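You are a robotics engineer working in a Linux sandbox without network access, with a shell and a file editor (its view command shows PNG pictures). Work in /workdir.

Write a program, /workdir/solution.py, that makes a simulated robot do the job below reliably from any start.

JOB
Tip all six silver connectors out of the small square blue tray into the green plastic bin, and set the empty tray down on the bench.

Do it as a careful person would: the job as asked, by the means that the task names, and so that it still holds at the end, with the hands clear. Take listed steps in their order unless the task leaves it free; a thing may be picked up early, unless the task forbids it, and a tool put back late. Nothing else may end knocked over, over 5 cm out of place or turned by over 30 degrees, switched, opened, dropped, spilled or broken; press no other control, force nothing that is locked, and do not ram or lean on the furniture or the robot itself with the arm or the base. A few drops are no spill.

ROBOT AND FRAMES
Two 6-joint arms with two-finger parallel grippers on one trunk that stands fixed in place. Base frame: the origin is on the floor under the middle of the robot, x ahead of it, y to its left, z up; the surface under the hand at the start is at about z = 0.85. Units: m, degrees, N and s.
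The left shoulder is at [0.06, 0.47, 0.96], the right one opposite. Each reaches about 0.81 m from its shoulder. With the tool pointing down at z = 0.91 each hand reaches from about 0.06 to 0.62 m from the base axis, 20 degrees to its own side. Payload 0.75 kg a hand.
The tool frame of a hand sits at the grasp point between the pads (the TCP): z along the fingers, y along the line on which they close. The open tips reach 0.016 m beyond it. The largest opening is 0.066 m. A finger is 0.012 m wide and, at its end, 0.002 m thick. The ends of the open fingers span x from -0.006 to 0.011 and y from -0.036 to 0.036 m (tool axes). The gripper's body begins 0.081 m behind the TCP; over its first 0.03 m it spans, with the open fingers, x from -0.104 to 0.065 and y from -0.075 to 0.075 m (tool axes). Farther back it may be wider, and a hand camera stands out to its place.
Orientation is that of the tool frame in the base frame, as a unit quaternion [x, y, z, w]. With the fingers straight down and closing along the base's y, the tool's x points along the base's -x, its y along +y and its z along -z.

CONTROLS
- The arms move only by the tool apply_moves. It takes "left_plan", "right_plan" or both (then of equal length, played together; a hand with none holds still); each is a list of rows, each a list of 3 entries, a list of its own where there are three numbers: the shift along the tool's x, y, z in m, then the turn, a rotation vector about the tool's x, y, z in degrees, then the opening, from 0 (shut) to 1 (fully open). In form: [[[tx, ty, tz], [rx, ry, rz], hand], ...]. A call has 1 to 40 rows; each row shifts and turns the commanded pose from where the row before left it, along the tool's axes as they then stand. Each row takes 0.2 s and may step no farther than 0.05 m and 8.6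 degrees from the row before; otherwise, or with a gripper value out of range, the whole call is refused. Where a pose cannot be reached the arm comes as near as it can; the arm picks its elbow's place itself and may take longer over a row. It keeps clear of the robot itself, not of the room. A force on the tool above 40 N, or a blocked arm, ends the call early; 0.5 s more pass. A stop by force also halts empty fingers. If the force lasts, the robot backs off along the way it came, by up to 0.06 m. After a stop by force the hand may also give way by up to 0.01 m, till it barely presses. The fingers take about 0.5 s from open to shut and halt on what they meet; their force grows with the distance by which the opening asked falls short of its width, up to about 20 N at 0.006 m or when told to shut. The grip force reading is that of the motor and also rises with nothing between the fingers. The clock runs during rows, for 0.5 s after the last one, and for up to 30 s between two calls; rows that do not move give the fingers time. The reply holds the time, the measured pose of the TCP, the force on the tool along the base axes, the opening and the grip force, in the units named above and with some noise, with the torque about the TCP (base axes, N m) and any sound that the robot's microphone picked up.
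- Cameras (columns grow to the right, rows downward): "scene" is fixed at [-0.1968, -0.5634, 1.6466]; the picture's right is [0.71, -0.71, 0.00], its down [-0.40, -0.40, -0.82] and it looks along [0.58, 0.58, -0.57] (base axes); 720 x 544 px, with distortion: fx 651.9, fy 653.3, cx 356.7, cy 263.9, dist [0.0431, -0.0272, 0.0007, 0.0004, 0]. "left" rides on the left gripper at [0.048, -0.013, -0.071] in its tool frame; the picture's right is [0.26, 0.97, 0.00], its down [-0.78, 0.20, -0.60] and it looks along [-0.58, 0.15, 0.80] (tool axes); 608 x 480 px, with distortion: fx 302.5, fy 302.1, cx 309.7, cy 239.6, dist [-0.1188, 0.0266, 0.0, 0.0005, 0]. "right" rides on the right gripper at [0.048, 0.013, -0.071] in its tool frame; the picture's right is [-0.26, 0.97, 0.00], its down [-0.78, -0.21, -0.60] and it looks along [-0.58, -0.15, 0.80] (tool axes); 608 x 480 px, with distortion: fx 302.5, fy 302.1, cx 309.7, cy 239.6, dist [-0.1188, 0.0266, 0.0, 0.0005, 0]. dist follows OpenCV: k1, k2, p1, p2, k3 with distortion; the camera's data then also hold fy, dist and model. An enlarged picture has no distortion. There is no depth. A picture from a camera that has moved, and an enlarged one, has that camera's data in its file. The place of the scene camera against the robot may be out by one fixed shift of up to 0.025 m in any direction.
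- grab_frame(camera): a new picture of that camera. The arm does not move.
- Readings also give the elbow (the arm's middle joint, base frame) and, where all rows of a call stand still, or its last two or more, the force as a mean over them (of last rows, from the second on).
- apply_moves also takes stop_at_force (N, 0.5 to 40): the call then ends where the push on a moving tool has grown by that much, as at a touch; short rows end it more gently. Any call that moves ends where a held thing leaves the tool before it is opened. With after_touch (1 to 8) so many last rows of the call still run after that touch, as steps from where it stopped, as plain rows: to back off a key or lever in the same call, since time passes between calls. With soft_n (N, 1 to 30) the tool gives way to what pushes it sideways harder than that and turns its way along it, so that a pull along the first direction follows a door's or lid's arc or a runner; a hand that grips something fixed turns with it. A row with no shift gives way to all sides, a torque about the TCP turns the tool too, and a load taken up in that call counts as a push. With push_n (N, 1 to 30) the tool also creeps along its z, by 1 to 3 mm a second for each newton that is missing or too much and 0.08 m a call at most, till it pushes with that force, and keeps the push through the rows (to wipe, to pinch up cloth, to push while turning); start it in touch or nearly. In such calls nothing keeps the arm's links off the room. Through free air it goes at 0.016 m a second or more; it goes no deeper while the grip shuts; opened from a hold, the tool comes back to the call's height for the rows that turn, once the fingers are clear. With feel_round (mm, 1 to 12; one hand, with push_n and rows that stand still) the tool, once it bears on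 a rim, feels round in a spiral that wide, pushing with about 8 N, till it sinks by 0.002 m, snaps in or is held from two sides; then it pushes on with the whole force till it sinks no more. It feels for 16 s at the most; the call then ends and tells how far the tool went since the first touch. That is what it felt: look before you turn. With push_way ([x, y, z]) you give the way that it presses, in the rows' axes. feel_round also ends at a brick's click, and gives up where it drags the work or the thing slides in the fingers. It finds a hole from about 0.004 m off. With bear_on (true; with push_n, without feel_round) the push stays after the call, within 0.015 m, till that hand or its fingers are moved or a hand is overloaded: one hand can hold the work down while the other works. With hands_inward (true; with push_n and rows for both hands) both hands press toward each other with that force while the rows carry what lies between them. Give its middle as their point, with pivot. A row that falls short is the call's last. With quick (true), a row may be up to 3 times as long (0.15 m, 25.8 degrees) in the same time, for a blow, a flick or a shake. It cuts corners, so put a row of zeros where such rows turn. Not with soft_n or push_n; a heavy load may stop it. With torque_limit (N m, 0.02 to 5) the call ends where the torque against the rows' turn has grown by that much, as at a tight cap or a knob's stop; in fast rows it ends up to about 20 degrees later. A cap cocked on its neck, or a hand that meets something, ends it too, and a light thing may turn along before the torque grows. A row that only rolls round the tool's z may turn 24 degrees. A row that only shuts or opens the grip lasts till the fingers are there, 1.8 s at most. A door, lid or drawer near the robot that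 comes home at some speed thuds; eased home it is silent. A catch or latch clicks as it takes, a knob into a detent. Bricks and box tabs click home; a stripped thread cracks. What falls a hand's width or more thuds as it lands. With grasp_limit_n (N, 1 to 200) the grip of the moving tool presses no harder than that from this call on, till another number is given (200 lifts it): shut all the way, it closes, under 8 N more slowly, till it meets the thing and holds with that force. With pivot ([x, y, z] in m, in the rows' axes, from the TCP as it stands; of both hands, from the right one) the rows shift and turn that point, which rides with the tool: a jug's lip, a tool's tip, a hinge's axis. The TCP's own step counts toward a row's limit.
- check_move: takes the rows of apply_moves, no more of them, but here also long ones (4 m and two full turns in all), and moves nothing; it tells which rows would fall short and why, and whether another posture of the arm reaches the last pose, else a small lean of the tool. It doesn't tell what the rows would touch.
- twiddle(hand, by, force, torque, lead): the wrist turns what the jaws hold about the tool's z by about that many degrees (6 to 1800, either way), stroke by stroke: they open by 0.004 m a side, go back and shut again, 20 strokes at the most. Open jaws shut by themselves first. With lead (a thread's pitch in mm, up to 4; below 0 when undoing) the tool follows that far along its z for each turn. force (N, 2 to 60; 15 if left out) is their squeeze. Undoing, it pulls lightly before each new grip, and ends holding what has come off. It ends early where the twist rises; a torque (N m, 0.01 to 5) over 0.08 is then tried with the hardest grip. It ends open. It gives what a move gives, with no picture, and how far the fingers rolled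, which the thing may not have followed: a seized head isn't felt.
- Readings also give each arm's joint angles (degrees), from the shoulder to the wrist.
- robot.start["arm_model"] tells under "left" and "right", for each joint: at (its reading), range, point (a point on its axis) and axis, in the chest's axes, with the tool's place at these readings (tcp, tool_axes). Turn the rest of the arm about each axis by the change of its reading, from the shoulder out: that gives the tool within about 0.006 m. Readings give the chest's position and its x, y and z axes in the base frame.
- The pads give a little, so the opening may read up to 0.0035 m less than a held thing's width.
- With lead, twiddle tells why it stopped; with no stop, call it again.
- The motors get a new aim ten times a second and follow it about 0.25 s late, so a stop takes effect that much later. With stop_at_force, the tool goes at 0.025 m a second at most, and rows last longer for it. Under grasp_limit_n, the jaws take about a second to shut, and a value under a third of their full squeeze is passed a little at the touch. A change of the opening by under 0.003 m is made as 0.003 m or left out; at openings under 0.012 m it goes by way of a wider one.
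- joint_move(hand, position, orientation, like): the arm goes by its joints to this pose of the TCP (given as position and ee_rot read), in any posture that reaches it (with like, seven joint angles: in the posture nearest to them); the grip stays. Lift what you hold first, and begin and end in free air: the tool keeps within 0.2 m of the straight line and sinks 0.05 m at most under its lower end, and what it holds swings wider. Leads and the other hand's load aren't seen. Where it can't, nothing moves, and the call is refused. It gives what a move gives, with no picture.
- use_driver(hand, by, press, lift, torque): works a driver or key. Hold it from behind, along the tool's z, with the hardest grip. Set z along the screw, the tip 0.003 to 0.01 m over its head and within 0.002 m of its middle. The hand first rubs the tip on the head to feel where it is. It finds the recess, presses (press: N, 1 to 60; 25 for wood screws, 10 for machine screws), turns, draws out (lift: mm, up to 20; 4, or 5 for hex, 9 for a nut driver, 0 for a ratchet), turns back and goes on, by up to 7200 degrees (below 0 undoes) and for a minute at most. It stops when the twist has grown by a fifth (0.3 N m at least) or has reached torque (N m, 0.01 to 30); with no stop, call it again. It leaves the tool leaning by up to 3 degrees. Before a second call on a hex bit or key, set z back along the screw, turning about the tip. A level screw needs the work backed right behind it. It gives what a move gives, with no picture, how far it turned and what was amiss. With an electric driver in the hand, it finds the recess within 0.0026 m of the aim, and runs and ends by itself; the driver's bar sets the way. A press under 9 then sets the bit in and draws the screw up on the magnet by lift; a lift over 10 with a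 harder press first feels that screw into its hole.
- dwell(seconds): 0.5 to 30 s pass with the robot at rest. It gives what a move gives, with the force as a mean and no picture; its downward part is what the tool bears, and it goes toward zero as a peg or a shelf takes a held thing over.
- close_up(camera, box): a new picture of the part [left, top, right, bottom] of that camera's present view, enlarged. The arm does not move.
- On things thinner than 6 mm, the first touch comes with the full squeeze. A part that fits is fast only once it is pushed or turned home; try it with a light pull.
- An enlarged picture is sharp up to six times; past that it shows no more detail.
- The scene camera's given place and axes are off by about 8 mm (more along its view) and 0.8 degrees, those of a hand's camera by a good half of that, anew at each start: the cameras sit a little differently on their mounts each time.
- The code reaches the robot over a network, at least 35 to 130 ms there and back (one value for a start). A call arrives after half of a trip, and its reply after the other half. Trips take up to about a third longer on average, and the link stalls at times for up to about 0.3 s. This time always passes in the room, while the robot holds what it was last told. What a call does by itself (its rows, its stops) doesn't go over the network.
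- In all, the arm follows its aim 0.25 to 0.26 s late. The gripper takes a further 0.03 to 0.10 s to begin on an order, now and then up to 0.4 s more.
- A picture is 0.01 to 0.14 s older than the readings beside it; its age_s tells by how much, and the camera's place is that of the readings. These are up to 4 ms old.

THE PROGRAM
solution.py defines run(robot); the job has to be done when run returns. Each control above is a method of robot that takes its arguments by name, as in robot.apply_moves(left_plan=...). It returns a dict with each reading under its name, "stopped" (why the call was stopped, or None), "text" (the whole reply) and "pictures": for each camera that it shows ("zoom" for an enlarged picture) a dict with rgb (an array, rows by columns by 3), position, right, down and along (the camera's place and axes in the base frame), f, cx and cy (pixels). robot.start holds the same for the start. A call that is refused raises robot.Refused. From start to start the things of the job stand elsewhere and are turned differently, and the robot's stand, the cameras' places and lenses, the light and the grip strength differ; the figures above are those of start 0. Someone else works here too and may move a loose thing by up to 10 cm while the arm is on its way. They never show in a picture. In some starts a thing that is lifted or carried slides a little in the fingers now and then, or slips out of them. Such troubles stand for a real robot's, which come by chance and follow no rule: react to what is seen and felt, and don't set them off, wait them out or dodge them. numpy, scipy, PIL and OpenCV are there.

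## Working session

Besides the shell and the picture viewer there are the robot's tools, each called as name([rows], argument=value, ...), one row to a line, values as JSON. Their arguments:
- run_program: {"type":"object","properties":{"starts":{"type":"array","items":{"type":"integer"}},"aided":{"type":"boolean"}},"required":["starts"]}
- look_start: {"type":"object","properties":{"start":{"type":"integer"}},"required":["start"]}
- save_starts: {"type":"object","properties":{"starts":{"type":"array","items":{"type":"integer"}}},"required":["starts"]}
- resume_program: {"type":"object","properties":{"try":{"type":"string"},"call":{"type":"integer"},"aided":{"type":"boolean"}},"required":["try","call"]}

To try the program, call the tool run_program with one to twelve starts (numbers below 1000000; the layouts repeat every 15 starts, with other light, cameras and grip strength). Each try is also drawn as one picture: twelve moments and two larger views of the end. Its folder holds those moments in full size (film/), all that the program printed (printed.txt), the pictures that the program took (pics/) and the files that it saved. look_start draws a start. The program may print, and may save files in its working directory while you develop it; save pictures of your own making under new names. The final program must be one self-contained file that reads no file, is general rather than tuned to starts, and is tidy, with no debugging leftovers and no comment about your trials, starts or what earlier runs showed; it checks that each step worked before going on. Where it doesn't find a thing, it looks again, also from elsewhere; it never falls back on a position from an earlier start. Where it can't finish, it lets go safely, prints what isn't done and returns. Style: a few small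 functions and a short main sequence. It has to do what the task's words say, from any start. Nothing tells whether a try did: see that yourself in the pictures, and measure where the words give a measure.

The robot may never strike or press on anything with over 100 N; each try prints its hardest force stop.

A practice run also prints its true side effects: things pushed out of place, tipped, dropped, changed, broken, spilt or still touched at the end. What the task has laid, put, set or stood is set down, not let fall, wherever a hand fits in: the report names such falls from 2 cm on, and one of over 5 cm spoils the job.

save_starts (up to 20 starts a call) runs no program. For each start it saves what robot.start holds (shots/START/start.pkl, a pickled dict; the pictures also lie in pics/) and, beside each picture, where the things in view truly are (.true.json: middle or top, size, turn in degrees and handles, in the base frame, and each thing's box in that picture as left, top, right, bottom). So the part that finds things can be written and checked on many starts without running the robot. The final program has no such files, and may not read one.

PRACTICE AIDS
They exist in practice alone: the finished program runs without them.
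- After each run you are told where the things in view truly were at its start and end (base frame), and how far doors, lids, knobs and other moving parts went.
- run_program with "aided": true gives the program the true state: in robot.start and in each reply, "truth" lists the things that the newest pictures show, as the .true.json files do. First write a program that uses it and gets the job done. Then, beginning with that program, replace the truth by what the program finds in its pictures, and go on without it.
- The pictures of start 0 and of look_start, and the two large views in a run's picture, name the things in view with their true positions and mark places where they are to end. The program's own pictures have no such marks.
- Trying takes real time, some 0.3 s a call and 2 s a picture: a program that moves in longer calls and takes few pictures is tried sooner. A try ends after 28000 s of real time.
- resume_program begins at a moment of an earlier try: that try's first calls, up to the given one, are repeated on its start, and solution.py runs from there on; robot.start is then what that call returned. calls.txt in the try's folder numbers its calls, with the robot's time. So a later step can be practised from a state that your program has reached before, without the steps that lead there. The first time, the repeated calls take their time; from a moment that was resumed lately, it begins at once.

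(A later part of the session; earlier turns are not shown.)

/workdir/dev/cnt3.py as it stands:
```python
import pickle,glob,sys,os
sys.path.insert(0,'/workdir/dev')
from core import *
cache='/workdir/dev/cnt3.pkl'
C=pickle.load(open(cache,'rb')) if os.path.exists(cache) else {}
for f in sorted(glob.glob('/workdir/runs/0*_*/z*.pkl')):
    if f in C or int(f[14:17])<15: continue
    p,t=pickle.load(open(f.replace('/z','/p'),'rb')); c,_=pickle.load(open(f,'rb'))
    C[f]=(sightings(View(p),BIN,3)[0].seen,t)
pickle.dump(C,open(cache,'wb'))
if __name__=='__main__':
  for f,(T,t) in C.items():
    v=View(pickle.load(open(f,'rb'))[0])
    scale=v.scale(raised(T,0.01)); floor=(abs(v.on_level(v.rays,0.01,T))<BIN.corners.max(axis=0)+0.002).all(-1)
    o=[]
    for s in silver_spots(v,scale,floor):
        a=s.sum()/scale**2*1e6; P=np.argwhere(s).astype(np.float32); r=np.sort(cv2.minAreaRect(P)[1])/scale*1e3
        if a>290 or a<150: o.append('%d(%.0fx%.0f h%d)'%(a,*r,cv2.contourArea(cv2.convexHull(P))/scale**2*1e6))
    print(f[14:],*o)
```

run_program(starts=[85,72,90,91,93,95], aided=true)

```text
start 85: the program ran to its end; ended at 203 s after 174 calls; force stops 3, the hardest at 40 N; side effects: screw tray tipped; picture: runs/028_start85/film.png
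truly, at the start (base frame, m): screws tray middle [0.4, -0.15, 0.858], turned -180.0 degrees; returns bin middle [0.387, 0.109, 0.905], turned 90.0 degrees; camera connector middle [0.425, -0.128, 0.867], turned -180.0 degrees; camera connector middle [0.4, -0.128, 0.867], turned -180.0 degrees; camera connector middle [0.375, -0.128, 0.867], turned -180.0 degrees; camera connector middle [0.425, -0.172, 0.867], turned -180.0 degrees; camera connector middle [0.4, -0.172, 0.867], turned -180.0 degrees; camera connector middle [0.375, -0.172, 0.867], turned -180.0 degrees; charger box middle [0.565, 0.395, 0.91], turned -86.0 degrees; solid state drive box middle [0.557, -0.455, 0.861], turned 0.0 degrees; mouse box middle [0.57, 0.545, 0.875], turned 0.0 degrees; hub box middle [0.565, -0.615, 0.865], turned -90.0 degrees; battery box middle [0.565, 0.285, 0.877], turned -96.0 degrees; scan station power switch middle [0.643, -0.465, 0.892], turned to 50.0 degrees (shut 0.0, open 50.0)
truly, at the end (base frame, m): screws tray middle [0.351, -0.352, 0.859], turned 164.0 degrees; returns bin middle [0.387, 0.109, 0.905], turned 90.0 degrees; camera connector middle [0.5, -0.298, 0.857], turned 110.0 degrees; camera connector middle [0.39, -0.337, 0.857], turned -76.0 degrees; camera connector middle [0.388, -0.248, 0.857], turned -173.0 degrees; camera connector middle [0.421, -0.25, 0.857], turned 109.0 degrees; camera connector middle [0.393, -0.357, 0.857], turned -37.0 degrees; camera connector middle [0.347, -0.251, 0.857], turned 102.0 degrees; charger box middle [0.565, 0.395, 0.91], turned -86.0 degrees; solid state drive box middle [0.557, -0.455, 0.861], turned 0.0 degrees; mouse box middle [0.57, 0.545, 0.875], turned 0.0 degrees; hub box middle [0.565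, -0.615, 0.865], turned -90.0 degrees; scan station power switch middle [0.643, -0.465, 0.892], turned to 50.0 degrees (shut 0.0, open 50.0); battery box middle [0.565, 0.285, 0.877], turned -96.0 degrees
truly, parts that move: scan station power switch turns from 0 (shut) to 50 (open) degrees: 50 at the start, 50 to 50 on the way, 50 at the end; parcel scale power switch turns from 0 (shut) to 50 (open) degrees: 50 at the start, 50 to 50 on the way, 50 at the end; order carton first long flap turns from 0 (shut) to 105 (open) degrees: 100.6 at the start, 100.6 to 100.6 on the way, 100.6 at the end; order carton second end flap turns from 0 (shut) to 105 (open) degrees: 109.5 at the start, 109.5 to 109.5 on the way, 109.5 at the end; stock terminal 1 key slides from 0 (shut) to 4 (open) mm: -0 at the start, -0 to -0 on the way, -0 at the end; stock terminal 0 key slides from 0 (shut) to 4 (open) mm: -0 at the start, -0 to -0 on the way, -0 at the end; stock terminal 2 key slides from 0 (shut) to 4 (open) mm: -0 at the start, -0 to -0 on the way, -0 at the end; stock terminal 4 key slides from 0 (shut) to 4 (open) mm: -0 at the start, -0 to -0 on the way, -0 at the end
Trying again: staged drop
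Trying again: the fingers did not get the tray's wall
Trying again: the fingers did not get the tray's wall
Trying again: the fingers are not over the tray's wall
Trying again: the fingers did not get the tray's wall
Trying again: the fingers did not get the tray's wall
Trying again: the fingers are not over the tray's wall
Trying again: the fingers did not get the tray's wall
Trying again: the fingers are not over the tray's wall
Trying again: stopped in row 6 (right hand): the force on the tool passed its limit at 40 N (the readings are from after the stop); the commanded pose is now the measured one
Trying again: stopped in row 6 (right hand): the force on the tool passed its limit at 40 N (the readings are from after the stop); the commanded pose is now the measured one
Trying again: stopped in row 6 (right hand): the force on the tool passed its limit at 40 N (the readings are from after the stop); the commanded pose is now the measured one
Not done: the tray has not been emptied and set down

start 72: the program ran to its end; ended at 290 s after 198 calls; force stops 0; side effects: none; picture: runs/028_start72/film.png
truly, at the start (base frame, m): screws tray middle [0.35, -0.1, 0.858], turned -180.0 degrees; returns bin middle [0.289, 0.197, 0.905], turned 12.0 degrees; camera connector middle [0.375, -0.078, 0.867], turned -180.0 degrees; camera connector middle [0.35, -0.078, 0.867], turned -180.0 degrees; camera connector middle [0.325, -0.078, 0.867], turned -180.0 degrees; camera connector middle [0.375, -0.122, 0.867], turned -180.0 degrees; camera connector middle [0.35, -0.122, 0.867], turned -180.0 degrees; camera connector middle [0.325, -0.122, 0.867], turned -180.0 degrees; solid state drive box middle [0.507, -0.405, 0.861], turned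 0.0 degrees; hub box middle [0.515, -0.565, 0.865], turned -90.0 degrees; scan station power switch middle [0.593, -0.415, 0.892], turned to 50.0 degrees (shut 0.0, open 50.0); memory stick box middle [0.508, 0.225, 0.858], turned 0.0 degrees; battery box middle [0.515, 0.335, 0.877], turned -96.0 degrees; adapter box middle [0.515, 0.025, 0.899], turned 0.0 degrees; stock terminal 0 key middle [0.631, -0.559, 0.883], slid to -0.0 (shut 0.0, open 0.004); stock terminal 1 key middle [0.655, -0.53, 0.892], slid to -0.0 (shut 0.0, open 0.004)
truly, at the end (base frame, m): screws tray middle [0.353, -0.099, 0.858], turned 179.0 degrees; returns bin middle [0.29, 0.197, 0.905], turned 12.0 degrees; camera connector middle [0.367, 0.151, 0.86], turned -151.0 degrees; camera connector middle [0.303, 0.149, 0.86], turned -81.0 degrees; camera connector middle [0.248, 0.252, 0.86], turned 124.0 degrees; camera connector middle [0.27, 0.166, 0.867], turned 144.0 degrees; camera connector middle [0.349, 0.148, 0.86], turned -145.0 degrees; camera connector middle [0.325, 0.135, 0.86], turned -30.0 degrees; solid state drive box middle [0.507, -0.405, 0.861], turned 0.0 degrees; hub box middle [0.515, -0.565, 0.865], turned -90.0 degrees; scan station power switch middle [0.593, -0.415, 0.892], turned to 50.0 degrees (shut 0.0, open 50.0); memory stick box middle [0.508, 0.225, 0.858], turned 0.0 degrees; battery box middle [0.515, 0.335, 0.877], turned -96.0 degrees; adapter box middle [0.515, 0.025, 0.899], turned 0.0 degrees; stock terminal 0 key middle [0.631, -0.559, 0.883], slid to -0.0 (shut 0.0, open 0.004); stock terminal 1 key middle [0.655, -0.53, 0.892], slid to -0.0 (shut 0.0, open 0.004)
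truly, parts that move: scan station power switch turns from 0 (shut) to 50 (open) degrees: 50 at the start, 50 to 50 on the way, 50 at the end; stock terminal 0 key slides from 0 (shut) to 4 (open) mm: -0 at the start, -0 to -0 on the way, -0 at the end; stock terminal 1 key slides from 0 (shut) to 4 (open) mm: -0 at the start, -0 to -0 on the way, -0 at the end; order carton first long flap turns from 0 (shut) to 105 (open) degrees: 100.6 at the start, 100.6 to 100.6 on the way, 100.6 at the end; order carton second end flap turns from 0 (shut) to 105 (open) degrees: 109.5 at the start, 109.5 to 109.5 on the way, 109.5 at the end; parcel scale power switch turns from 0 (shut) to 50 (open) degrees: 50 at the start, 50 to 50 on the way, 50 at the end; parcel scale tare key slides from 0 (shut) to 4 (open) mm: -0 at the start, -0 to -0 on the way, -0 at the end; order carton first end flap turns from 0 (shut) to 105 (open) degrees: 109.6 at the start, 109.6 to 109.6 on the way, 109.6 at the end
Trying again: staged drop
Trying again: the fingers did not get the connector
Done

start 90: the program ran to its end; ended at 91 s after 60 calls; force stops 0; side effects: none; picture: runs/028_start90/film.png
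truly, at the start (base frame, m): screws tray middle [0.35, -0.1, 0.858], turned -180.0 degrees; returns bin middle [0.295, 0.132, 0.905], turned -40.0 degrees; camera connector middle [0.375, -0.078, 0.867], turned -180.0 degrees; camera connector middle [0.35, -0.078, 0.867], turned -180.0 degrees; camera connector middle [0.325, -0.078, 0.867], turned -180.0 degrees; camera connector middle [0.375, -0.122, 0.867], turned -180.0 degrees; camera connector middle [0.35, -0.122, 0.867], turned -180.0 degrees; camera connector middle [0.325, -0.122, 0.867], turned -180.0 degrees; charger box middle [0.515, 0.445, 0.91], turned -86.0 degrees; solid state drive box middle [0.507, -0.405, 0.861], turned 0.0 degrees; hub box middle [0.515, -0.565, 0.865], turned -90.0 degrees; mouse box middle [0.52, 0.595, 0.875], turned 0.0 degrees; scan station power switch middle [0.593, -0.415, 0.892], turned to 50.0 degrees (shut 0.0, open 50.0); label printer power switch middle [0.636, 0.497, 0.901], turned to 50.0 degrees (shut 0.0, open 50.0); stock terminal 0 key middle [0.631, -0.559, 0.883], slid to -0.0 (shut 0.0, open 0.004); memory stick box middle [0.508, 0.225, 0.858], turned 0.0 degrees
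truly, at the end (base frame, m): screws tray middle [0.364, -0.138, 0.858], turned 179.0 degrees; returns bin middle [0.295, 0.132, 0.905], turned -41.0 degrees; camera connector middle [0.291, 0.24, 0.867], turned 97.0 degrees; camera connector middle [0.28, 0.087, 0.86], turned -152.0 degrees; camera connector middle [0.33, -0.055, 0.857], turned 171.0 degrees; camera connector middle [0.23, 0.147, 0.86], turned -54.0 degrees; camera connector middle [0.21, 0.127, 0.86], turned -103.0 degrees; camera connector middle [0.302, 0.149, 0.86], turned -10.0 degrees; charger box middle [0.515, 0.445, 0.91], turned -86.0 degrees; solid state drive box middle [0.507, -0.405, 0.861], turned 0.0 degrees; hub box middle [0.515, -0.565, 0.865], turned -90.0 degrees; scan station power switch middle [0.593, -0.415, 0.892], turned to 50.0 degrees (shut 0.0, open 50.0); stock terminal 0 key middle [0.631, -0.559, 0.883], slid to -0.0 (shut 0.0, open 0.004); memory stick box middle [0.508, 0.225, 0.858], turned 0.0 degrees; stock terminal 1 key middle [0.655, -0.53, 0.892], slid to -0.0 (shut 0.0, open 0.004); parcel scale tare key middle [0.593, 0.27, 0.887], slid to -0.0 (shut 0.0, open 0.004)
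truly, parts that move: scan station power switch turns from 0 (shut) to 50 (open) degrees: 50 at the start, 50 to 50 on the way, 50 at the end; label printer power switch turns from 0 (shut) to 50 (open) degrees: 50 at the start, 50 to 50 on the way, 50 at the end; stock terminal 0 key slides from 0 (shut) to 4 (open) mm: -0 at the start, -0 to -0 on the way, -0 at the end; stock terminal 1 key slides from 0 (shut) to 4 (open) mm: -0 at the start, -0 to -0 on the way, -0 at the end; order carton first long flap turns from 0 (shut) to 105 (open) degrees: 100.6 at the start, 100.6 to 100.6 on the way, 100.6 at the end; order carton second end flap turns from 0 (shut) to 105 (open) degrees: 109.5 at the start, 109.5 to 109.5 on the way, 109.5 at the end; parcel scale tare key slides from 0 (shut) to 4 (open) mm: -0 at the start, -0 to -0 on the way, -0 at the end; order carton first end flap turns from 0 (shut) to 105 (open) degrees: 109.6 at the start, 109.6 to 109.6 on the way, 109.6 at the end
Trying again: staged drop
Done

start 91: the program ran to its end; ended at 130 s after 87 calls; force stops 0; side effects: none; picture: runs/028_start91/film.png
truly, at the start (base frame, m): screws tray middle [0.35, -0.05, 0.858], turned -180.0 degrees; returns bin middle [0.293, 0.222, 0.905], turned 144.0 degrees; camera connector middle [0.375, -0.028, 0.867], turned -180.0 degrees; camera connector middle [0.35, -0.028, 0.867], turned -180.0 degrees; camera connector middle [0.325, -0.028, 0.867], turned -180.0 degrees; camera connector middle [0.375, -0.072, 0.867], turned -180.0 degrees; camera connector middle [0.35, -0.072, 0.867], turned -180.0 degrees; camera connector middle [0.325, -0.072, 0.867], turned -180.0 degrees; hub box middle [0.515, -0.515,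 0.865], turned -90.0 degrees; solid state drive box middle [0.507, -0.355, 0.861], turned 0.0 degrees; scan station power switch middle [0.593, -0.365, 0.892], turned to 50.0 degrees (shut 0.0, open 50.0); stock terminal 0 key middle [0.631, -0.509, 0.883], slid to -0.0 (shut 0.0, open 0.004); adapter box middle [0.515, 0.075, 0.899], turned 0.0 degrees; memory stick box middle [0.508, 0.275, 0.858], turned 0.0 degrees; hand scanner scan key middle [0.592, -0.654, 0.883], slid to -0.0 (shut 0.0, open 0.004); stock terminal 1 key middle [0.655, -0.48, 0.892], slid to -0.0 (shut 0.0, open 0.004)
truly, at the end (base frame, m): screws tray middle [0.357, -0.048, 0.858], turned 176.0 degrees; returns bin middle [0.292, 0.222, 0.905], turned 145.0 degrees; camera connector middle [0.248, 0.241, 0.86], turned -66.0 degrees; camera connector middle [0.318, 0.176, 0.86], turned -99.0 degrees; camera connector middle [0.348, 0.249, 0.86], turned 173.0 degrees; camera connector middle [0.269, 0.221, 0.86], turned 57.0 degrees; camera connector middle [0.197, 0.192, 0.86], turned 165.0 degrees; camera connector middle [0.229, 0.206, 0.86], turned -12.0 degrees; hub box middle [0.515, -0.515, 0.865], turned -90.0 degrees; solid state drive box middle [0.507, -0.355, 0.861], turned 0.0 degrees; scan station power switch middle [0.593, -0.365, 0.892], turned to 50.0 degrees (shut 0.0, open 50.0); stock terminal 0 key middle [0.631, -0.509, 0.883], slid to -0.0 (shut 0.0, open 0.004); adapter box middle [0.515, 0.075, 0.899], turned 0.0 degrees; hand scanner scan key middle [0.592, -0.654, 0.883], slid to -0.0 (shut 0.0, open 0.004); memory stick box middle [0.508, 0.275, 0.858], turned 0.0 degrees; stock terminal 1 key middle [0.655, -0.48, 0.892], slid to -0.0 (shut 0.0, open 0.004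)
truly, parts that move: scan station power switch turns from 0 (shut) to 50 (open) degrees: 50 at the start, 50 to 50 on the way, 50 at the end; stock terminal 0 key slides from 0 (shut) to 4 (open) mm: -0 at the start, -0 to -0 on the way, -0 at the end; hand scanner scan key slides from 0 (shut) to 4 (open) mm: -0 at the start, -0 to -0 on the way, -0 at the end; stock terminal 1 key slides from 0 (shut) to 4 (open) mm: -0 at the start, -0 to -0 on the way, -0 at the end; stock terminal 2 key slides from 0 (shut) to 4 (open) mm: -0 at the start, -0 to -0 on the way, -0 at the end; stock terminal 3 key slides from 0 (shut) to 4 (open) mm: -0 at the start, -0 to -0 on the way, -0 at the end; order carton first long flap turns from 0 (shut) to 105 (open) degrees: 100.6 at the start, 100.6 to 100.6 on the way, 100.6 at the end; order carton second end flap turns from 0 (shut) to 105 (open) degrees: 109.5 at the start, 109.5 to 109.5 on the way, 109.5 at the end
Trying again: staged drop
Done

start 93: the program ran to its end; ended at 339 s after 265 calls; force stops 0; side effects: none; picture: runs/028_start93/film.png
truly, at the start (base frame, m): screws tray middle [0.4, -0.05, 0.858], turned -180.0 degrees; returns bin middle [0.398, 0.166, 0.905], turned 179.0 degrees; camera connector middle [0.425, -0.028, 0.867], turned -180.0 degrees; camera connector middle [0.4, -0.028, 0.867], turned -180.0 degrees; camera connector middle [0.375, -0.028, 0.867], turned -180.0 degrees; camera connector middle [0.425, -0.072, 0.867], turned -180.0 degrees; camera connector middle [0.4, -0.072, 0.867], turned -180.0 degrees; camera connector middle [0.375, -0.072, 0.867], turned -180.0 degrees; charger box middle [0.565, 0.495, 0.91], turned -86.0 degrees; battery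 box middle [0.565, 0.385, 0.877], turned -96.0 degrees; hub box middle [0.565, -0.515, 0.865], turned -90.0 degrees; solid state drive box middle [0.557, -0.355, 0.861], turned 0.0 degrees; mouse box middle [0.57, 0.645, 0.875], turned 0.0 degrees; packed stamp middle [0.535, -0.715, 0.883], turned -90.0 degrees; memory stick box middle [0.558, 0.275, 0.858], turned 0.0 degrees; scan station power switch middle [0.643, -0.365, 0.892], turned to 50.0 degrees (shut 0.0, open 50.0)
truly, at the end (base frame, m): screws tray middle [0.413, -0.199, 0.858], turned 178.0 degrees; returns bin middle [0.397, 0.166, 0.905], turned 179.0 degrees; camera connector middle [0.437, 0.161, 0.86], turned -55.0 degrees; camera connector middle [0.4, 0.003, 0.857], turned 170.0 degrees; camera connector middle [0.415, 0.138, 0.86], turned 171.0 degrees; camera connector middle [0.396, 0.133, 0.86], turned -17.0 degrees; camera connector middle [0.39, 0.149, 0.86], turned 131.0 degrees; camera connector middle [0.35, 0.249, 0.86], turned 56.0 degrees; charger box middle [0.565, 0.495, 0.91], turned -86.0 degrees; hub box middle [0.565, -0.515, 0.865], turned -90.0 degrees; battery box middle [0.565, 0.385, 0.877], turned -96.0 degrees; solid state drive box middle [0.557, -0.355, 0.861], turned 0.0 degrees; mouse box middle [0.57, 0.645, 0.875], turned 0.0 degrees; scan station power switch middle [0.643, -0.365, 0.892], turned to 50.0 degrees (shut 0.0, open 50.0); memory stick box middle [0.558, 0.275, 0.858], turned 0.0 degrees
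truly, parts that move: scan station power switch turns from 0 (shut) to 50 (open) degrees: 50 at the start, 50 to 50 on the way, 50 at the end; order carton first long flap turns from 0 (shut) to 105 (open) degrees: 100.6 at the start, 100.6 to 100.6 on the way, 100.6 at the end; parcel scale power switch turns from 0 (shut) to 50 (open) degrees: 50 at the start, 50 to 50 on the way, 50 at the end; parcel scale tare key slides from 0 (shut) to 4 (open) mm: -0 at the start, -0 to -0 on the way, -0 at the end; order carton second end flap turns from 0 (shut) to 105 (open) degrees: 109.5 at the start, 109.5 to 109.5 on the way, 109.5 at the end; stock terminal 0 key slides from 0 (shut) to 4 (open) mm: -0 at the start, -0 to -0 on the way, -0 at the end; stock terminal 1 key slides from 0 (shut) to 4 (open) mm: -0 at the start, -0 to -0 on the way, -0 at the end; stock terminal 2 key slides from 0 (shut) to 4 (open) mm: -0 at the start, -0 to -0 on the way, -0 at the end
Trying again: staged drop
Trying again: the connector is no longer where it was
Trying again: the connector is no longer where it was
Trying again: the connector is no longer where it was
Trying again: the connector is no longer where it was
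Trying again: the connector is no longer where it was
Trying again: the connector is no longer where it was
Not done: 1 of the 6 connectors are not seen in the bin

start 95: the program ran to its end; ended at 316 s after 240 calls; force stops 0; side effects: none; picture: runs/028_start95/film.png
truly, at the start (base frame, m): screws tray middle [0.4, -0.1, 0.858], turned -180.0 degrees; returns bin middle [0.362, 0.12, 0.905], turned 7.0 degrees; camera connector middle [0.425, -0.078, 0.867], turned -180.0 degrees; camera connector middle [0.4, -0.078, 0.867], turned -180.0 degrees; camera connector middle [0.375, -0.078, 0.867], turned -180.0 degrees; camera connector middle [0.425, -0.122, 0.867], turned -180.0 degrees; camera connector middle [0.4, -0.122, 0.867], turned -180.0 degrees; camera connector middle [0.375, -0.122, 0.867], turned -180.0 degrees; charger box middle [0.565, 0.445, 0.91], turned -86.0 degrees; solid state drive box middle [0.557, -0.405, 0.861], turned 0.0 degrees; hub box middle [0.565, -0.565, 0.865], turned -90.0 degrees; battery box middle [0.565, 0.335, 0.877], turned -96.0 degrees; mouse box middle [0.57, 0.595, 0.875], turned 0.0 degrees; scan station power switch middle [0.643, -0.415, 0.892], turned to 50.0 degrees (shut 0.0, open 50.0)
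truly, at the end (base frame, m): screws tray middle [0.401, -0.096, 0.858], turned 179.0 degrees; returns bin middle [0.361, 0.12, 0.905], turned 7.0 degrees; camera connector middle [0.296, 0.171, 0.86], turned 16.0 degrees; camera connector middle [0.327, 0.116, 0.86], turned -49.0 degrees; camera connector middle [0.326, 0.166, 0.86], turned 12.0 degrees; camera connector middle [0.308, 0.131, 0.867], turned -147.0 degrees; camera connector middle [0.418, 0.109, 0.867], turned 124.0 degrees; camera connector middle [0.304, 0.046, 0.86], turned -10.0 degrees; charger box middle [0.565, 0.445, 0.91], turned -86.0 degrees; solid state drive box middle [0.557, -0.405, 0.861], turned 0.0 degrees; hub box middle [0.565, -0.565, 0.865], turned -90.0 degrees; battery box middle [0.565, 0.335, 0.877], turned -96.0 degrees; mouse box middle [0.57, 0.595, 0.875], turned 0.0 degrees; scan station power switch middle [0.643, -0.415, 0.892], turned to 50.0 degrees (shut 0.0, open 50.0)
truly, parts that move: scan station power switch turns from 0 (shut) to 50 (open) degrees: 50 at the start, 50 to 50 on the way, 50 at the end; order carton first long flap turns from 0 (shut) to 105 (open) degrees: 100.6 at the start, 100.6 to 100.6 on the way, 100.6 at the end; order carton second end flap turns from 0 (shut) to 105 (open) degrees: 109.5 at the start, 109.5 to 109.5 on the way, 109.5 at the end; stock terminal 1 key slides from 0 (shut) to 4 (open) mm: -0 at the start, -0 to -0 on the way, -0 at the end; parcel scale power switch turns from 0 (shut) to 50 (open) degrees: 50 at the start, 50 to 50 on the way, 50 at the end; parcel scale tare key slides from 0 (shut) to 4 (open) mm: -0 at the start, -0 to -0 on the way, -0 at the end; order carton first end flap turns from 0 (shut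) to 105 (open) degrees: 109.6 at the start, 109.6 to 109.6 on the way, 109.6 at the end
Trying again: staged drop
Trying again: stopped in row 10 (right hand): the held thing left the tool; the commanded pose is now the measured one
Trying again: stopped in row 6 (right hand): the held thing left the tool; the commanded pose is now the measured one
Trying again: the connector is no longer where it was
Trying again: stopped in row 6 (right hand): the held thing left the tool; the commanded pose is now the measured one
Trying again: the connector is no longer where it was
Done
```

```bash
cd /workdir && cat dev/lg.py; tail -25 runs/028_start90/log.txt | cut -c1-220; ls runs/028_start90/; cat dev/cnt8.py
```

```text
import sys,re
for l in open(sys.argv[1]+'/log.txt'):
    l=l.rstrip()
    n=re.match(r'\d+',l)
    if n: cur=int(n[0])
    if not int(sys.argv[2])<=cur<=int(sys.argv[3]): continue
    l=re.sub(r", \(' bin'.*",'',l).replace("(right hand): ",'').replace('; the commanded pose is now the measured one','').replace("[('tray', ",'T')
    if ' PIC ' in l: l=l.split(' T[')[0]
    if 'see' in l and float(re.search(r' f ([0-9.]+)',l)[1])<0.7: continue
    l=re.sub(r' F \[.*?\]','',l)
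    print(re.sub(r' +',' ',l))
42 57.7 r grip 3 [0.2295, 0.141, 1.1028] trail [ 2 -1 -7] o 0.0019 F [-0.5, -16.3, 1.0]   [('tray', [0.273, 0.126, 1.054], -98.0, 117), (' bin', [0.295, 0.132, 0.905], -41.0, 0)]
43 63.3 r tip_out 25 [0.3671, 0.0549, 1.0417] trail [  4   2 -24] o 0.0019 F [11.5, 24.2, 3.3]   [('tray', [0.333, 0.096, 1.025], -139.0, 1), (' bin', [0.295, 0.132, 0.905], -41.0, 0)]
44 66.0 r bring_over 10 [0.3612, -0.1786, 1.0408] trail [  2   6 -10] o 0.0019 F [7.2, 14.7, -0.6]   [('tray', [0.361, -0.128, 1.012], -179.0, 4), (' bin', [0.295, 0.132, 0.905], -41.0, 0)]
45 PIC left moved [('tray', [0.361, -0.128, 1.012], -179.0, 4), (' bin', [0.295, 0.132, 0.905], -41.0, 0)]
     see bin [0.279  0.1312 0.8538] yaw -41.7 lean [1.2 0.1] e 0.99 f 0.98 b 0.01
46 68.4 r set_down 8 [0.363, -0.1827, 0.911] trail [4 2 5] o 0.0019 F [-0.1, 3.1, 5.5]   [('tray', [0.364, -0.136, 0.883], 179.0, 5), (' bin', [0.295, 0.132, 0.905], -41.0, 0)]
47 70.3 r set_down 6 [0.3638, -0.1817, 0.885] trail [ 8  4 18] o 0.0019 F [-1.9, 2.4, 19.1]   [('tray', [0.365, -0.136, 0.858], 180.0, 0), (' bin', [0.295, 0.132, 0.905], -41.0, 0)]
48 71.7 r grip 3 [0.3611, -0.1846, 0.8751] trail [5 1 8] o 0.018 F [-0.6, -3.9, 8.3]   [('tray', [0.365, -0.136, 0.858], 180.0, 0), (' bin', [0.295, 0.132, 0.905], -41.0, 0)]
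49 73.3 r find 5 [0.3615, -0.1856, 1.0248] trail [  0  -1 -15] o 0.018 F [0.1, -0.3, -9.8]   [('tray', [0.364, -0.138, 0.858], 179.0, 0), (' bin', [0.295, 0.132, 0.905], -41.0, 0)]
50 76.2 r find 11 [0.3172, -0.145, 1.0396] trail [-1 -2 -2] o 0.066 F [-13.3, -16.8, -9.4]   [('tray', [0.364, -0.138, 0.858], 179.0, 0), (' bin', [0.295, 0.132, 0.905], -41.0, 0)]
51 PIC right find [('tray', [0.364, -0.138, 0.858], 179.0, 0), (' bin', [0.295, 0.132, 0.905], -41.0, 0)]
     see tray [ 0.3668 -0.1329  0.8519] yaw 4.7 lean [1.7 1.7] e 1.00 f 0.99 b 0.00 tip [-57.8 -16.3 173.4]
     see tray [ 0.5295 -0.3685  0.8499] yaw 5.3 lean [1.7 0.6] e 0.95 f 0.62 b 0.02 tip [-198.4  234.   175.6]
52 79.2 r withdraw 10 [0.305, -0.4674, 1.1501] trail [ 5  3 -8] o 0.066 F [0.5, 0.9, -9.7]   [('tray', [0.364, -0.138, 0.858], 179.0, 0), (' bin', [0.295, 0.132, 0.905], -41.0, 0)]
53 84.4 l count_missing 23 [0.2751, 0.1477, 1.1532] trail [-1  3 -3] o 0.066 F [-5.8, 9.9, -8.9]   [('tray', [0.364, -0.138, 0.858], 179.0, 0), (' bin', [0.295, 0.132, 0.905], -41.0, 0)]
54 PIC left count_missing [('tray', [0.364, -0.138, 0.858], 179.0, 0), (' bin', [0.295, 0.132, 0.905], -41.0, 0)]
     see bin [0.2865 0.1314 0.8539] yaw -40.8 lean [ 0.5 -1.5] e 0.99 f 0.89 b 0.00
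     count 5
56 85.9 l count_missing 2 [0.2789, 0.143, 1.1117] trail [ 2 -2 -4] o 0.066 F [5.0, -8.6, 7.0]   [('tray', [0.364, -0.138, 0.858], 179.0, 0), (' bin', [0.295, 0.132, 0.905], -41.0, 0)]
57 PIC left count_missing [('tray', [0.364, -0.138, 0.858], 179.0, 0), (' bin', [0.295, 0.132, 0.905], -41.0, 0)]
     see bin [0.288  0.1309 0.8536] yaw -40.4 lean [ 0.6 -1.4] e 0.99 f 0.88 b 0.00
     count 6
59 87.2 r withdraw 1 [0.3049, -0.4686, 1.1532] trail [ 4  2 -5] o 0.066 F [4.2, 1.5, -2.8]   [('tray', [0.364, -0.138, 0.858], 179.0, 0), (' bin', [0.295, 0.132, 0.905], -41.0, 0)]
60 91.1 l withdraw 16 [0.3012, 0.468, 1.1551] trail [ 1 -2 -3] o 0.066 F [-4.0, -2.2, -9.9]   [('tray', [0.364, -0.138, 0.858], 179.0, 0), (' bin', [0.295, 0.132, 0.905], -41.0, 0)]
shifts [array([-0.0079, -0.0028,  0.0091]), array([-0.0004, -0.0038,  0.0086])]
calls.txt
film
film.png
log.txt
p001.pkl
p003.pkl
p005.pkl
p006.pkl
p008.pkl
p010.pkl
p012.pkl
p014.pkl
p016.pkl
p025.pkl
p027.pkl
p029.pkl
p031.pkl
p033.pkl
p037.pkl
p038.pkl
p040.pkl
p045.pkl
p051.pkl
p054.pkl
p057.pkl
pics
printed.txt
solution.py
z054.pkl
z057.pkl
import sys; sys.path.insert(0,'/workdir/dev')
from cnt3 import *
for f,(T,t) in C.items():
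    n=count_connectors(View(pickle.load(open(f,'rb'))[0]),T)
    if n!=6: print(f[14:],n)
```

```bash
cd /workdir && grep -n "stray\|pick_up\|sgrip\|count" runs/028_start93/log.txt | cut -c1-190 | head -120
```

```text
87:55 86.3 l count_missing 23 [0.3785, 0.1844, 1.1573] trail [-3  2 -3] o 0.066 F [-11.8, 10.1, -11.6]   [('tray', [0.413, -0.201, 0.858], 178.0, 0), (' bin', [0.398, 0.166, 0.905], 179.0, 0
88:56 PIC left count_missing [('tray', [0.413, -0.201, 0.858], 178.0, 0), (' bin', [0.398, 0.166, 0.905], 179.0, 0)]
90:     count 4
91:58 87.6 l count_missing 2 [0.3844, 0.1799, 1.1128] trail [ 3 -3 -7] o 0.066 F [11.3, -10.0, 9.7]   [('tray', [0.413, -0.201, 0.858], 178.0, 0), (' bin', [0.398, 0.166, 0.905], 179.0, 0)]
92:59 PIC left count_missing [('tray', [0.413, -0.201, 0.858], 178.0, 0), (' bin', [0.398, 0.166, 0.905], 179.0, 0)]
94:     count 4
106:67 100.3 r spot_stray 11 [0.3668, -0.13, 1.0422] trail [ 0 -4 -2] o 0.0657 F [-17.1, -17.8, -11.6]   [('tray', [0.413, -0.201, 0.858], 178.0, 0), (' bin', [0.398, 0.166, 0.905], 179.0, 0
107:68 PIC right spot_stray [('tray', [0.413, -0.201, 0.858], 178.0, 0), (' bin', [0.398, 0.166, 0.905], 179.0, 0)]
108:     stray [ 0.398 -0.115] err [-1 -1  0] area 277 in tool [-65 -10 176]
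109:69 101.5 r spot_stray 1 [0.3577, -0.1212, 1.045] trail [ 0 -1 -4] o 0.0657 F [-6.9, -8.3, -3.6]   [('tray', [0.413, -0.201, 0.858], 178.0, 0), (' bin', [0.398, 0.166, 0.905], 179.0, 0)]
110:70 PIC right spot_stray [('tray', [0.413, -0.201, 0.858], 178.0, 0), (' bin', [0.398, 0.166, 0.905], 179.0, 0)]
111:     stray [ 0.397 -0.116] err [-2 -2  0] area 269 in tool [-65 -23 179]
112:     sgrip closing 45 slant 40 open 0.039
113:71 105.4 r pick_up 15 [0.3928, -0.1135, 1.0246] trail [-1 -1 -3] o 0.0387 F [-11.5, -22.5, -7.5]   [('tray', [0.413, -0.201, 0.858], 178.0, 0), (' bin', [0.398, 0.166, 0.905], 179.0, 0)]
114:72 107.4 r pick_up 7 [0.3819, -0.0986, 0.935] trail [2 0 2] o 0.0387 F [2.6, 5.1, 7.3]   [('tray', [0.413, -0.201, 0.858], 178.0, 0), (' bin', [0.398, 0.166, 0.905], 179.0, 0)]
115:73 PIC right pick_up [('tray', [0.413, -0.201, 0.858], 178.0, 0), (' bin', [0.398, 0.166, 0.905], 179.0, 0)]
116:     stray [ 0.393 -0.115] err [-6 -1  0] area 284 in tool [35 -5 72]
117:74 108.6 r pick_up 2 [0.3796, -0.1024, 0.9093] trail [0 2 3] o 0.0387 F [1.5, 5.3, 5.4]   [('tray', [0.413, -0.201, 0.858], 178.0, 0), (' bin', [0.398, 0.166, 0.905], 179.0, 0)]
118:75 PIC right pick_up [('tray', [0.413, -0.201, 0.858], 178.0, 0), (' bin', [0.398, 0.166, 0.905], 179.0, 0)]
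119:     stray [ 0.391 -0.115] err [-8 -1  0] area 240 in tool [20 -1 50]
120:76 109.8 r pick_up 2 [0.3841, -0.1072, 0.8947] trail [1 2 3] o 0.0387 F [2.1, 5.8, 6.6]   [('tray', [0.413, -0.201, 0.858], 178.0, 0), (' bin', [0.398, 0.166, 0.905], 179.0, 0)]
121:77 PIC right pick_up [('tray', [0.413, -0.201, 0.858], 178.0, 0), (' bin', [0.398, 0.166, 0.905], 179.0, 0)]
122:     stray [ 0.391 -0.116] err [-8 -2  0] area 242 in tool [15 -1 36]
123:78 111.9 r pick_up 5 [0.3881, -0.1124, 0.8659] trail [1 2 6] o 0.0393 F [0.5, 5.8, 11.0]   [('tray', [0.413, -0.201, 0.858], 178.0, 0), (' bin', [0.398, 0.166, 0.905], 179.0, 0)]
125:80 115.7 r return_stray 9 [0.4063, -0.1964, 0.9196] trail [ -1   2 -15] o 0.0132 F [11.1, 17.8, -2.6]   [('tray', [0.413, -0.201, 0.858], 178.0, 0), (' bin', [0.398, 0.166, 0.905], 179.0
126:81 117.3 r return_stray 5 [0.4098, -0.1968, 0.8952] trail [1 2 4] o 0.0132 F [0.9, 4.4, 6.4]   [('tray', [0.413, -0.201, 0.858], 178.0, 0), (' bin', [0.398, 0.166, 0.905], 179.0, 0)]
133:86 125.4 r spot_stray 3 [0.3674, -0.1296, 1.0427] trail [ 1 -3 -2] o 0.066 F [-18.1, -19.0, -12.1]   [('tray', [0.413, -0.201, 0.858], 178.0, 0), (' bin', [0.398, 0.166, 0.905], 179.0, 0
134:87 PIC right spot_stray [('tray', [0.413, -0.201, 0.858], 178.0, 0), (' bin', [0.398, 0.166, 0.905], 179.0, 0)]
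135:88 126.9 r spot_stray 3 [0.3754, -0.2148, 1.0346] trail [  5   4 -10] o 0.066 F [17.8, 15.2, 6.0]   [('tray', [0.413, -0.201, 0.858], 178.0, 0), (' bin', [0.398, 0.166, 0.905], 179.0, 0)
136:89 PIC right spot_stray [('tray', [0.413, -0.201, 0.858], 178.0, 0), (' bin', [0.398, 0.166, 0.905], 179.0, 0)]
137:90 128.8 r spot_stray 5 [0.3437, -0.0607, 1.0372] trail [ 0 -3 -3] o 0.066 F [-14.5, -21.3, -10.7]   [('tray', [0.413, -0.201, 0.858], 178.0, 0), (' bin', [0.398, 0.166, 0.905], 179.0, 0
138:91 PIC right spot_stray [('tray', [0.413, -0.201, 0.858], 178.0, 0), (' bin', [0.398, 0.166, 0.905], 179.0, 0)]
139:     stray [0.398 0.004] err [-2  1  0] area 178 in tool [-86  -3 179]
140:92 129.8 r spot_stray 1 [0.3406, -0.0356, 1.0371] trail [ 1 -2 -3] o 0.066 F [-16.8, -24.5, -12.8]   [('tray', [0.413, -0.201, 0.858], 178.0, 0), (' bin', [0.398, 0.166, 0.905], 179.0, 0
141:93 PIC right spot_stray [('tray', [0.413, -0.201, 0.858], 178.0, 0), (' bin', [0.398, 0.166, 0.905], 179.0, 0)]
142:     stray [0.397 0.002] err [-3 -1  0] area 184 in tool [-65 -22 179]
143:     sgrip closing 150 slant 40 open 0.030
144:94 131.9 r pick_up 6 [0.3956, -0.001, 1.005] trail [  2   1 -23] o 0.03 F [14.0, 20.3, 1.9]   [('tray', [0.413, -0.201, 0.858], 178.0, 0), (' bin', [0.398, 0.166, 0.905], 179.0, 0)]
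145:95 133.9 r pick_up 7 [0.3843, -0.0178, 0.9342] trail [0 2 1] o 0.03 F [2.7, 3.9, 6.9]   [('tray', [0.413, -0.201, 0.858], 178.0, 0), (' bin', [0.398, 0.166, 0.905], 179.0, 0)]
146:96 PIC right pick_up [('tray', [0.413, -0.201, 0.858], 178.0, 0), (' bin', [0.398, 0.166, 0.905], 179.0, 0)]
147:     stray [0.407 0.01 ] err [7 7 0] area 162 in tool [22 -5 81]
148:97 135.1 r pick_up 2 [0.3914, -0.0139, 0.9034] trail [-4 -4 -5] o 0.03 F [-11.2, -11.9, 3.6]   [('tray', [0.413, -0.201, 0.858], 178.0, 0), (' bin', [0.398, 0.166, 0.905], 179.0, 0)]
149:98 PIC right pick_up [('tray', [0.413, -0.201, 0.858], 178.0, 0), (' bin', [0.398, 0.166, 0.905], 179.0, 0)]
156:103 142.2 r spot_stray 5 [0.3445, -0.0627, 1.0364] trail [ 1 -5 -4] o 0.066 F [-14.5, -19.9, -8.7]   [('tray', [0.413, -0.201, 0.858], 178.0, 0), (' bin', [0.398, 0.166, 0.905], 179.0, 0
157:104 PIC right spot_stray [('tray', [0.413, -0.201, 0.858], 178.0, 0), (' bin', [0.398, 0.166, 0.905], 179.0, 0)]
158:     stray [0.398 0.004] err [-2  1  0] area 188 in tool [-88   1 177]
159:105 143.2 r spot_stray 1 [0.3416, -0.0368, 1.0357] trail [ 2 -3 -5] o 0.066 F [-16.8, -24.7, -11.7]   [('tray', [0.413, -0.201, 0.858], 178.0, 0), (' bin', [0.398, 0.166, 0.905], 179.0, 
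160:106 PIC right spot_stray [('tray', [0.413, -0.201, 0.858], 178.0, 0), (' bin', [0.398, 0.166, 0.905], 179.0, 0)]
161:     stray [0.396 0.002] err [-4 -1  0] area 186 in tool [-66 -19 178]
162:     sgrip closing 165 slant 25 open 0.027
163:107 145.2 r pick_up 5 [0.3976, 0.004, 1.002] trail [  2   2 -26] o 0.027 F [18.9, 24.3, 5.6]   [('tray', [0.413, -0.201, 0.858], 178.0, 0), (' bin', [0.398, 0.166, 0.905], 179.0, 0)]
164:108 147.2 r pick_up 7 [0.3914, -0.0176, 0.914] trail [  1   0 -19] o 0.027 F [13.8, 17.3, 0.3]   [('tray', [0.413, -0.201, 0.858], 178.0, 0), (' bin', [0.398, 0.166, 0.905], 179.0, 0)]
165:109 PIC right pick_up [('tray', [0.413, -0.201, 0.858], 178.0, 0), (' bin', [0.398, 0.166, 0.905], 179.0, 0)]
166:     stray [0.402 0.011] err [2 8 0] area 141 in tool [-6 -3 64]
167:110 148.4 r pick_up 2 [0.3971, -0.0069, 0.9235] trail [ 0 -4 -6] o 0.027 F [-12.9, -16.5, -0.3]   [('tray', [0.413, -0.201, 0.858], 178.0, 0), (' bin', [0.398, 0.166, 0.905], 179.0, 0)]
168:111 PIC right pick_up [('tray', [0.413, -0.201, 0.858], 178.0, 0), (' bin', [0.398, 0.166, 0.905], 179.0, 0)]
175:116 155.5 r spot_stray 5 [0.343, -0.062, 1.0367] trail [-1 -4 -3] o 0.066 F [-14.3, -19.5, -9.1]   [('tray', [0.413, -0.201, 0.858], 178.0, 0), (' bin', [0.398, 0.166, 0.905], 179.0, 0)]
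176:117 PIC right spot_stray [('tray', [0.413, -0.201, 0.858], 178.0, 0), (' bin', [0.398, 0.166, 0.905], 179.0, 0)]
177:     stray [0.398 0.003] err [-2  0  0] area 189 in tool [-88  -1 178]
178:118 156.6 r spot_stray 1 [0.3402, -0.0356, 1.037] trail [ 1 -1 -3] o 0.066 F [-16.5, -26.3, -13.0]   [('tray', [0.413, -0.201, 0.858], 178.0, 0), (' bin', [0.398, 0.166, 0.905], 179.0, 0
179:119 PIC right spot_stray [('tray', [0.413, -0.201, 0.858], 178.0, 0), (' bin', [0.398, 0.166, 0.905], 179.0, 0)]
180:     stray [0.397 0.001] err [-3 -2  0] area 188 in tool [-65 -22 179]
181:     sgrip closing 180 slant 25 open 0.030
182:120 158.9 r pick_up 7 [0.3981, 0.0025, 1.0114] trail [  1   2 -17] o 0.03 F [15.7, 18.1, 7.3]   [('tray', [0.413, -0.201, 0.858], 178.0, 0), (' bin', [0.398, 0.166, 0.905], 179.0, 0)]
183:121 160.9 r pick_up 7 [0.3985, -0.0191, 0.913] trail [  1   1 -20] o 0.03 F [15.9, 16.5, 0.7]   [('tray', [0.413, -0.201, 0.858], 178.0, 0), (' bin', [0.398, 0.166, 0.905], 179.0, 0)]
184:122 PIC right pick_up [('tray', [0.413, -0.201, 0.858], 178.0, 0), (' bin', [0.398, 0.166, 0.905], 179.0, 0)]
185:     stray [0.401 0.013] err [ 1 10  0] area 133 in tool [-8 -2 63]
186:123 162.1 r pick_up 2 [0.4019, -0.0078, 0.9169] trail [  4  -3 -13] o 0.03 F [2.9, 2.2, 0.3]   [('tray', [0.413, -0.201, 0.858], 178.0, 0), (' bin', [0.398, 0.166, 0.905], 179.0, 0)]
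187:124 PIC right pick_up [('tray', [0.413, -0.201, 0.858], 178.0, 0), (' bin', [0.398, 0.166, 0.905], 179.0, 0)]
188:     stray [0.4   0.014] err [ 0 11  0] area 115 in tool [ 7  4 62]
189:125 163.3 r pick_up 2 [0.3972, 0.0001, 0.9043] trail [ 2 -4 -3] o 0.03 F [-13.0, -15.0, 1.1]   [('tray', [0.413, -0.201, 0.858], 178.0, 0), (' bin', [0.398, 0.166, 0.905], 179.0, 0)]
190:126 PIC right pick_up [('tray', [0.413, -0.201, 0.858], 178.0, 0), (' bin', [0.398, 0.166, 0.905], 179.0, 0)]
197:131 171.0 r spot_stray 5 [0.3433, -0.0591, 1.0374] trail [ 0 -1 -3] o 0.066 F [-14.5, -21.3, -11.9]   [('tray', [0.413, -0.201, 0.858], 178.0, 0), (' bin', [0.398, 0.166, 0.905], 179.0, 
198:132 PIC right spot_stray [('tray', [0.413, -0.201, 0.858], 178.0, 0), (' bin', [0.398, 0.166, 0.905], 179.0, 0)]
199:     stray [0.397 0.004] err [-3  1  0] area 189 in tool [-85  -1 179]
200:133 173.4 r spot_stray 8 [0.3807, -0.305, 1.0355] trail [ 4  5 -9] o 0.066 F [17.7, 8.8, 3.6]   [('tray', [0.413, -0.201, 0.858], 178.0, 0), (' bin', [0.398, 0.166, 0.905], 179.0, 0)]
201:134 PIC right spot_stray [('tray', [0.413, -0.201, 0.858], 178.0, 0), (' bin', [0.398, 0.166, 0.905], 179.0, 0)]
202:135 175.5 r spot_stray 6 [0.2778, -0.1374, 1.0417] trail [ 0 -2 -3] o 0.066 F [-12.0, -15.8, -9.6]   [('tray', [0.413, -0.201, 0.858], 178.0, 0), (' bin', [0.398, 0.166, 0.905], 179.0, 0
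203:136 PIC right spot_stray [('tray', [0.413, -0.201, 0.858], 178.0, 0), (' bin', [0.398, 0.166, 0.905], 179.0, 0)]
204:137 177.3 r spot_stray 5 [0.4305, -0.1394, 1.0371] trail [ 0 -1 -3] o 0.066 F [-20.0, -17.8, -11.5]   [('tray', [0.413, -0.201, 0.858], 178.0, 0), (' bin', [0.398, 0.166, 0.905], 179.0, 
205:138 PIC right spot_stray [('tray', [0.413, -0.201, 0.858], 178.0, 0), (' bin', [0.398, 0.166, 0.905], 179.0, 0)]
206:139 179.1 r spot_stray 5 [0.2871, -0.2252, 1.0369] trail [ 6  3 -8] o 0.066 F [12.5, 12.5, 2.9]   [('tray', [0.413, -0.201, 0.858], 178.0, 0), (' bin', [0.398, 0.166, 0.905], 179.0, 0)]
207:140 PIC right spot_stray [('tray', [0.413, -0.201, 0.858], 178.0, 0), (' bin', [0.398, 0.166, 0.905], 179.0, 0)]
208:141 181.2 r spot_stray 6 [0.4605, -0.2115, 1.0424] trail [-1  0 -2] o 0.066 F [-24.7, -15.1, -11.8]   [('tray', [0.413, -0.201, 0.858], 178.0, 0), (' bin', [0.398, 0.166, 0.905], 179.0, 
209:142 PIC right spot_stray [('tray', [0.413, -0.201, 0.858], 178.0, 0), (' bin', [0.398, 0.166, 0.905], 179.0, 0)]
210:143 183.7 r spot_stray 8 [0.278, -0.0419, 1.0394] trail [ 3 -1 -5] o 0.066 F [-13.8, -26.9, -12.7]   [('tray', [0.413, -0.201, 0.858], 178.0, 0), (' bin', [0.398, 0.166, 0.905], 179.0, 0
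211:144 PIC right spot_stray [('tray', [0.413, -0.201, 0.858], 178.0, 0), (' bin', [0.398, 0.166, 0.905], 179.0, 0)]
212:     stray [0.396 0.001] err [-4 -2  0] area 224 in tool [-127  -79  162]
213:145 185.3 r spot_stray 4 [0.4105, -0.0667, 1.0168] trail [  2   3 -23] o 0.066 F [20.9, 24.5, 8.1]   [('tray', [0.413, -0.201, 0.858], 178.0, 0), (' bin', [0.398, 0.166, 0.905], 179.0, 0
214:146 PIC right spot_stray [('tray', [0.413, -0.201, 0.858], 178.0, 0), (' bin', [0.398, 0.166, 0.905], 179.0, 0)]
215:     stray [0.398 0.007] err [-2  4  0] area 230 in tool [-23  62 163]
216:147 187.0 r spot_stray 4 [0.3294, 0.0076, 1.0349] trail [ 2 -3 -5] o 0.066 F [-15.3, -24.0, -12.4]   [('tray', [0.413, -0.201, 0.858], 178.0, 0), (' bin', [0.398, 0.166, 0.905], 179.0, 0
217:148 PIC right spot_stray [('tray', [0.413, -0.201, 0.858], 178.0, 0), (' bin', [0.398, 0.166, 0.905], 179.0, 0)]
218:     stray [0.395 0.002] err [-5 -1  0] area 275 in tool [  0 -57 180]
219:149 189.8 r spot_stray 10 [0.2898, -0.3123, 1.0388] trail [ 4  6 -6] o 0.066 F [12.4, 8.5, 3.3]   [('tray', [0.413, -0.201, 0.858], 178.0, 0), (' bin', [0.398, 0.166, 0.905], 179.0, 0)]
220:150 PIC right spot_stray [('tray', [0.413, -0.201, 0.858], 178.0, 0), (' bin', [0.398, 0.166, 0.905], 179.0, 0)]
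221:151 191.9 r spot_stray 6 [0.4656, -0.3029, 1.0417] trail [-1  1 -3] o 0.066 F [-22.7, -7.2, -11.0]   [('tray', [0.413, -0.201, 0.858], 178.0, 0), (' bin', [0.398, 0.166, 0.905], 179.0, 0
222:152 PIC right spot_stray [('tray', [0.413, -0.201, 0.858], 178.0, 0), (' bin', [0.398, 0.166, 0.905], 179.0, 0)]
223:153 195.2 r spot_stray 11 [0.2549, 0.0118, 1.0354] trail [ 2  0 -5] o 0.066 F [-9.8, -25.7, -11.5]   [('tray', [0.413, -0.201, 0.858], 178.0, 0), (' bin', [0.398, 0.166, 0.905], 179.0, 0
224:154 PIC right spot_stray [('tray', [0.413, -0.201, 0.858], 178.0, 0), (' bin', [0.398, 0.166, 0.905], 179.0, 0)]
225:     stray [ 0.393 -0.   ] err [-7 -3  0] area 293 in tool [ -33 -129  182]
226:155 197.0 r spot_stray 5 [0.3909, -0.0001, 1.0347] trail [-2  0 -5] o 0.066 F [-15.0, -21.3, -7.6]   [('tray', [0.413, -0.201, 0.858], 178.0, 0), (' bin', [0.398, 0.166, 0.905], 179.0, 0
227:156 PIC right spot_stray [('tray', [0.413, -0.201, 0.858], 178.0, 0), (' bin', [0.398, 0.166, 0.905], 179.0, 0)]
268:184 251.5 l count_missing 23 [0.3802, 0.1826, 1.1595] trail [-2  0 -2] o 0.066 F [-11.1, 9.4, -11.8]   [('tray', [0.413, -0.199, 0.858], 178.0, 0), (' bin', [0.397, 0.166, 0.905], 179.0,
269:185 PIC left count_missing [('tray', [0.413, -0.199, 0.858], 178.0, 0), (' bin', [0.397, 0.166, 0.905], 179.0, 0)]
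271:     count 5
272:187 252.9 l count_missing 2 [0.3868, 0.1789, 1.1138] trail [ 4 -4 -7] o 0.066 F [12.7, -11.6, 8.4]   [('tray', [0.413, -0.199, 0.858], 178.0, 0), (' bin', [0.397, 0.166, 0.905], 179.0, 0
273:188 PIC left count_missing [('tray', [0.413, -0.199, 0.858], 178.0, 0), (' bin', [0.397, 0.166, 0.905], 179.0, 0)]
275:     count 5
283:194 263.7 r spot_stray 11 [0.367, -0.1273, 1.0408] trail [ 2 -2 -4] o 0.066 F [-16.7, -18.5, -11.3]   [('tray', [0.413, -0.199, 0.858], 178.0, 0), (' bin', [0.397, 0.166, 0.905], 179.0, 
284:195 PIC right spot_stray [('tray', [0.413, -0.199, 0.858], 178.0, 0), (' bin', [0.397, 0.166, 0.905], 179.0, 0)]
285:196 265.1 r spot_stray 3 [0.3756, -0.2136, 1.0301] trail [  5   4 -14] o 0.066 F [17.7, 14.4, 6.6]   [('tray', [0.413, -0.199, 0.858], 178.0, 0), (' bin', [0.397, 0.166, 0.905], 179.0, 0
286:197 PIC right spot_stray [('tray', [0.413, -0.199, 0.858], 178.0, 0), (' bin', [0.397, 0.166, 0.905], 179.0, 0)]
287:198 266.9 r spot_stray 5 [0.342, -0.0573, 1.0359] trail [ 1 -1 -4] o 0.066 F [-15.4, -22.1, -10.1]   [('tray', [0.413, -0.199, 0.858], 178.0, 0), (' bin', [0.397, 0.166, 0.905], 179.0, 0
288:199 PIC right spot_stray [('tray', [0.413, -0.199, 0.858], 178.0, 0), (' bin', [0.397, 0.166, 0.905], 179.0, 0)]
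289:     stray [0.398 0.003] err [-2  0  0] area 192 in tool [-84  -7 177]
290:200 268.0 r spot_stray 1 [0.3414, -0.0343, 1.0354] trail [ 2  0 -5] o 0.066 F [-16.9, -25.7, -12.9]   [('tray', [0.413, -0.199, 0.858], 178.0, 0), (' bin', [0.397, 0.166, 0.905], 179.0, 
291:201 PIC right spot_stray [('tray', [0.413, -0.199, 0.858], 178.0, 0), (' bin', [0.397, 0.166, 0.905], 179.0, 0)]
292:     stray [0.397 0.002] err [-3 -1  0] area 204 in tool [-63 -23 178]
293:     sgrip closing 150 slant 40 open 0.033
```

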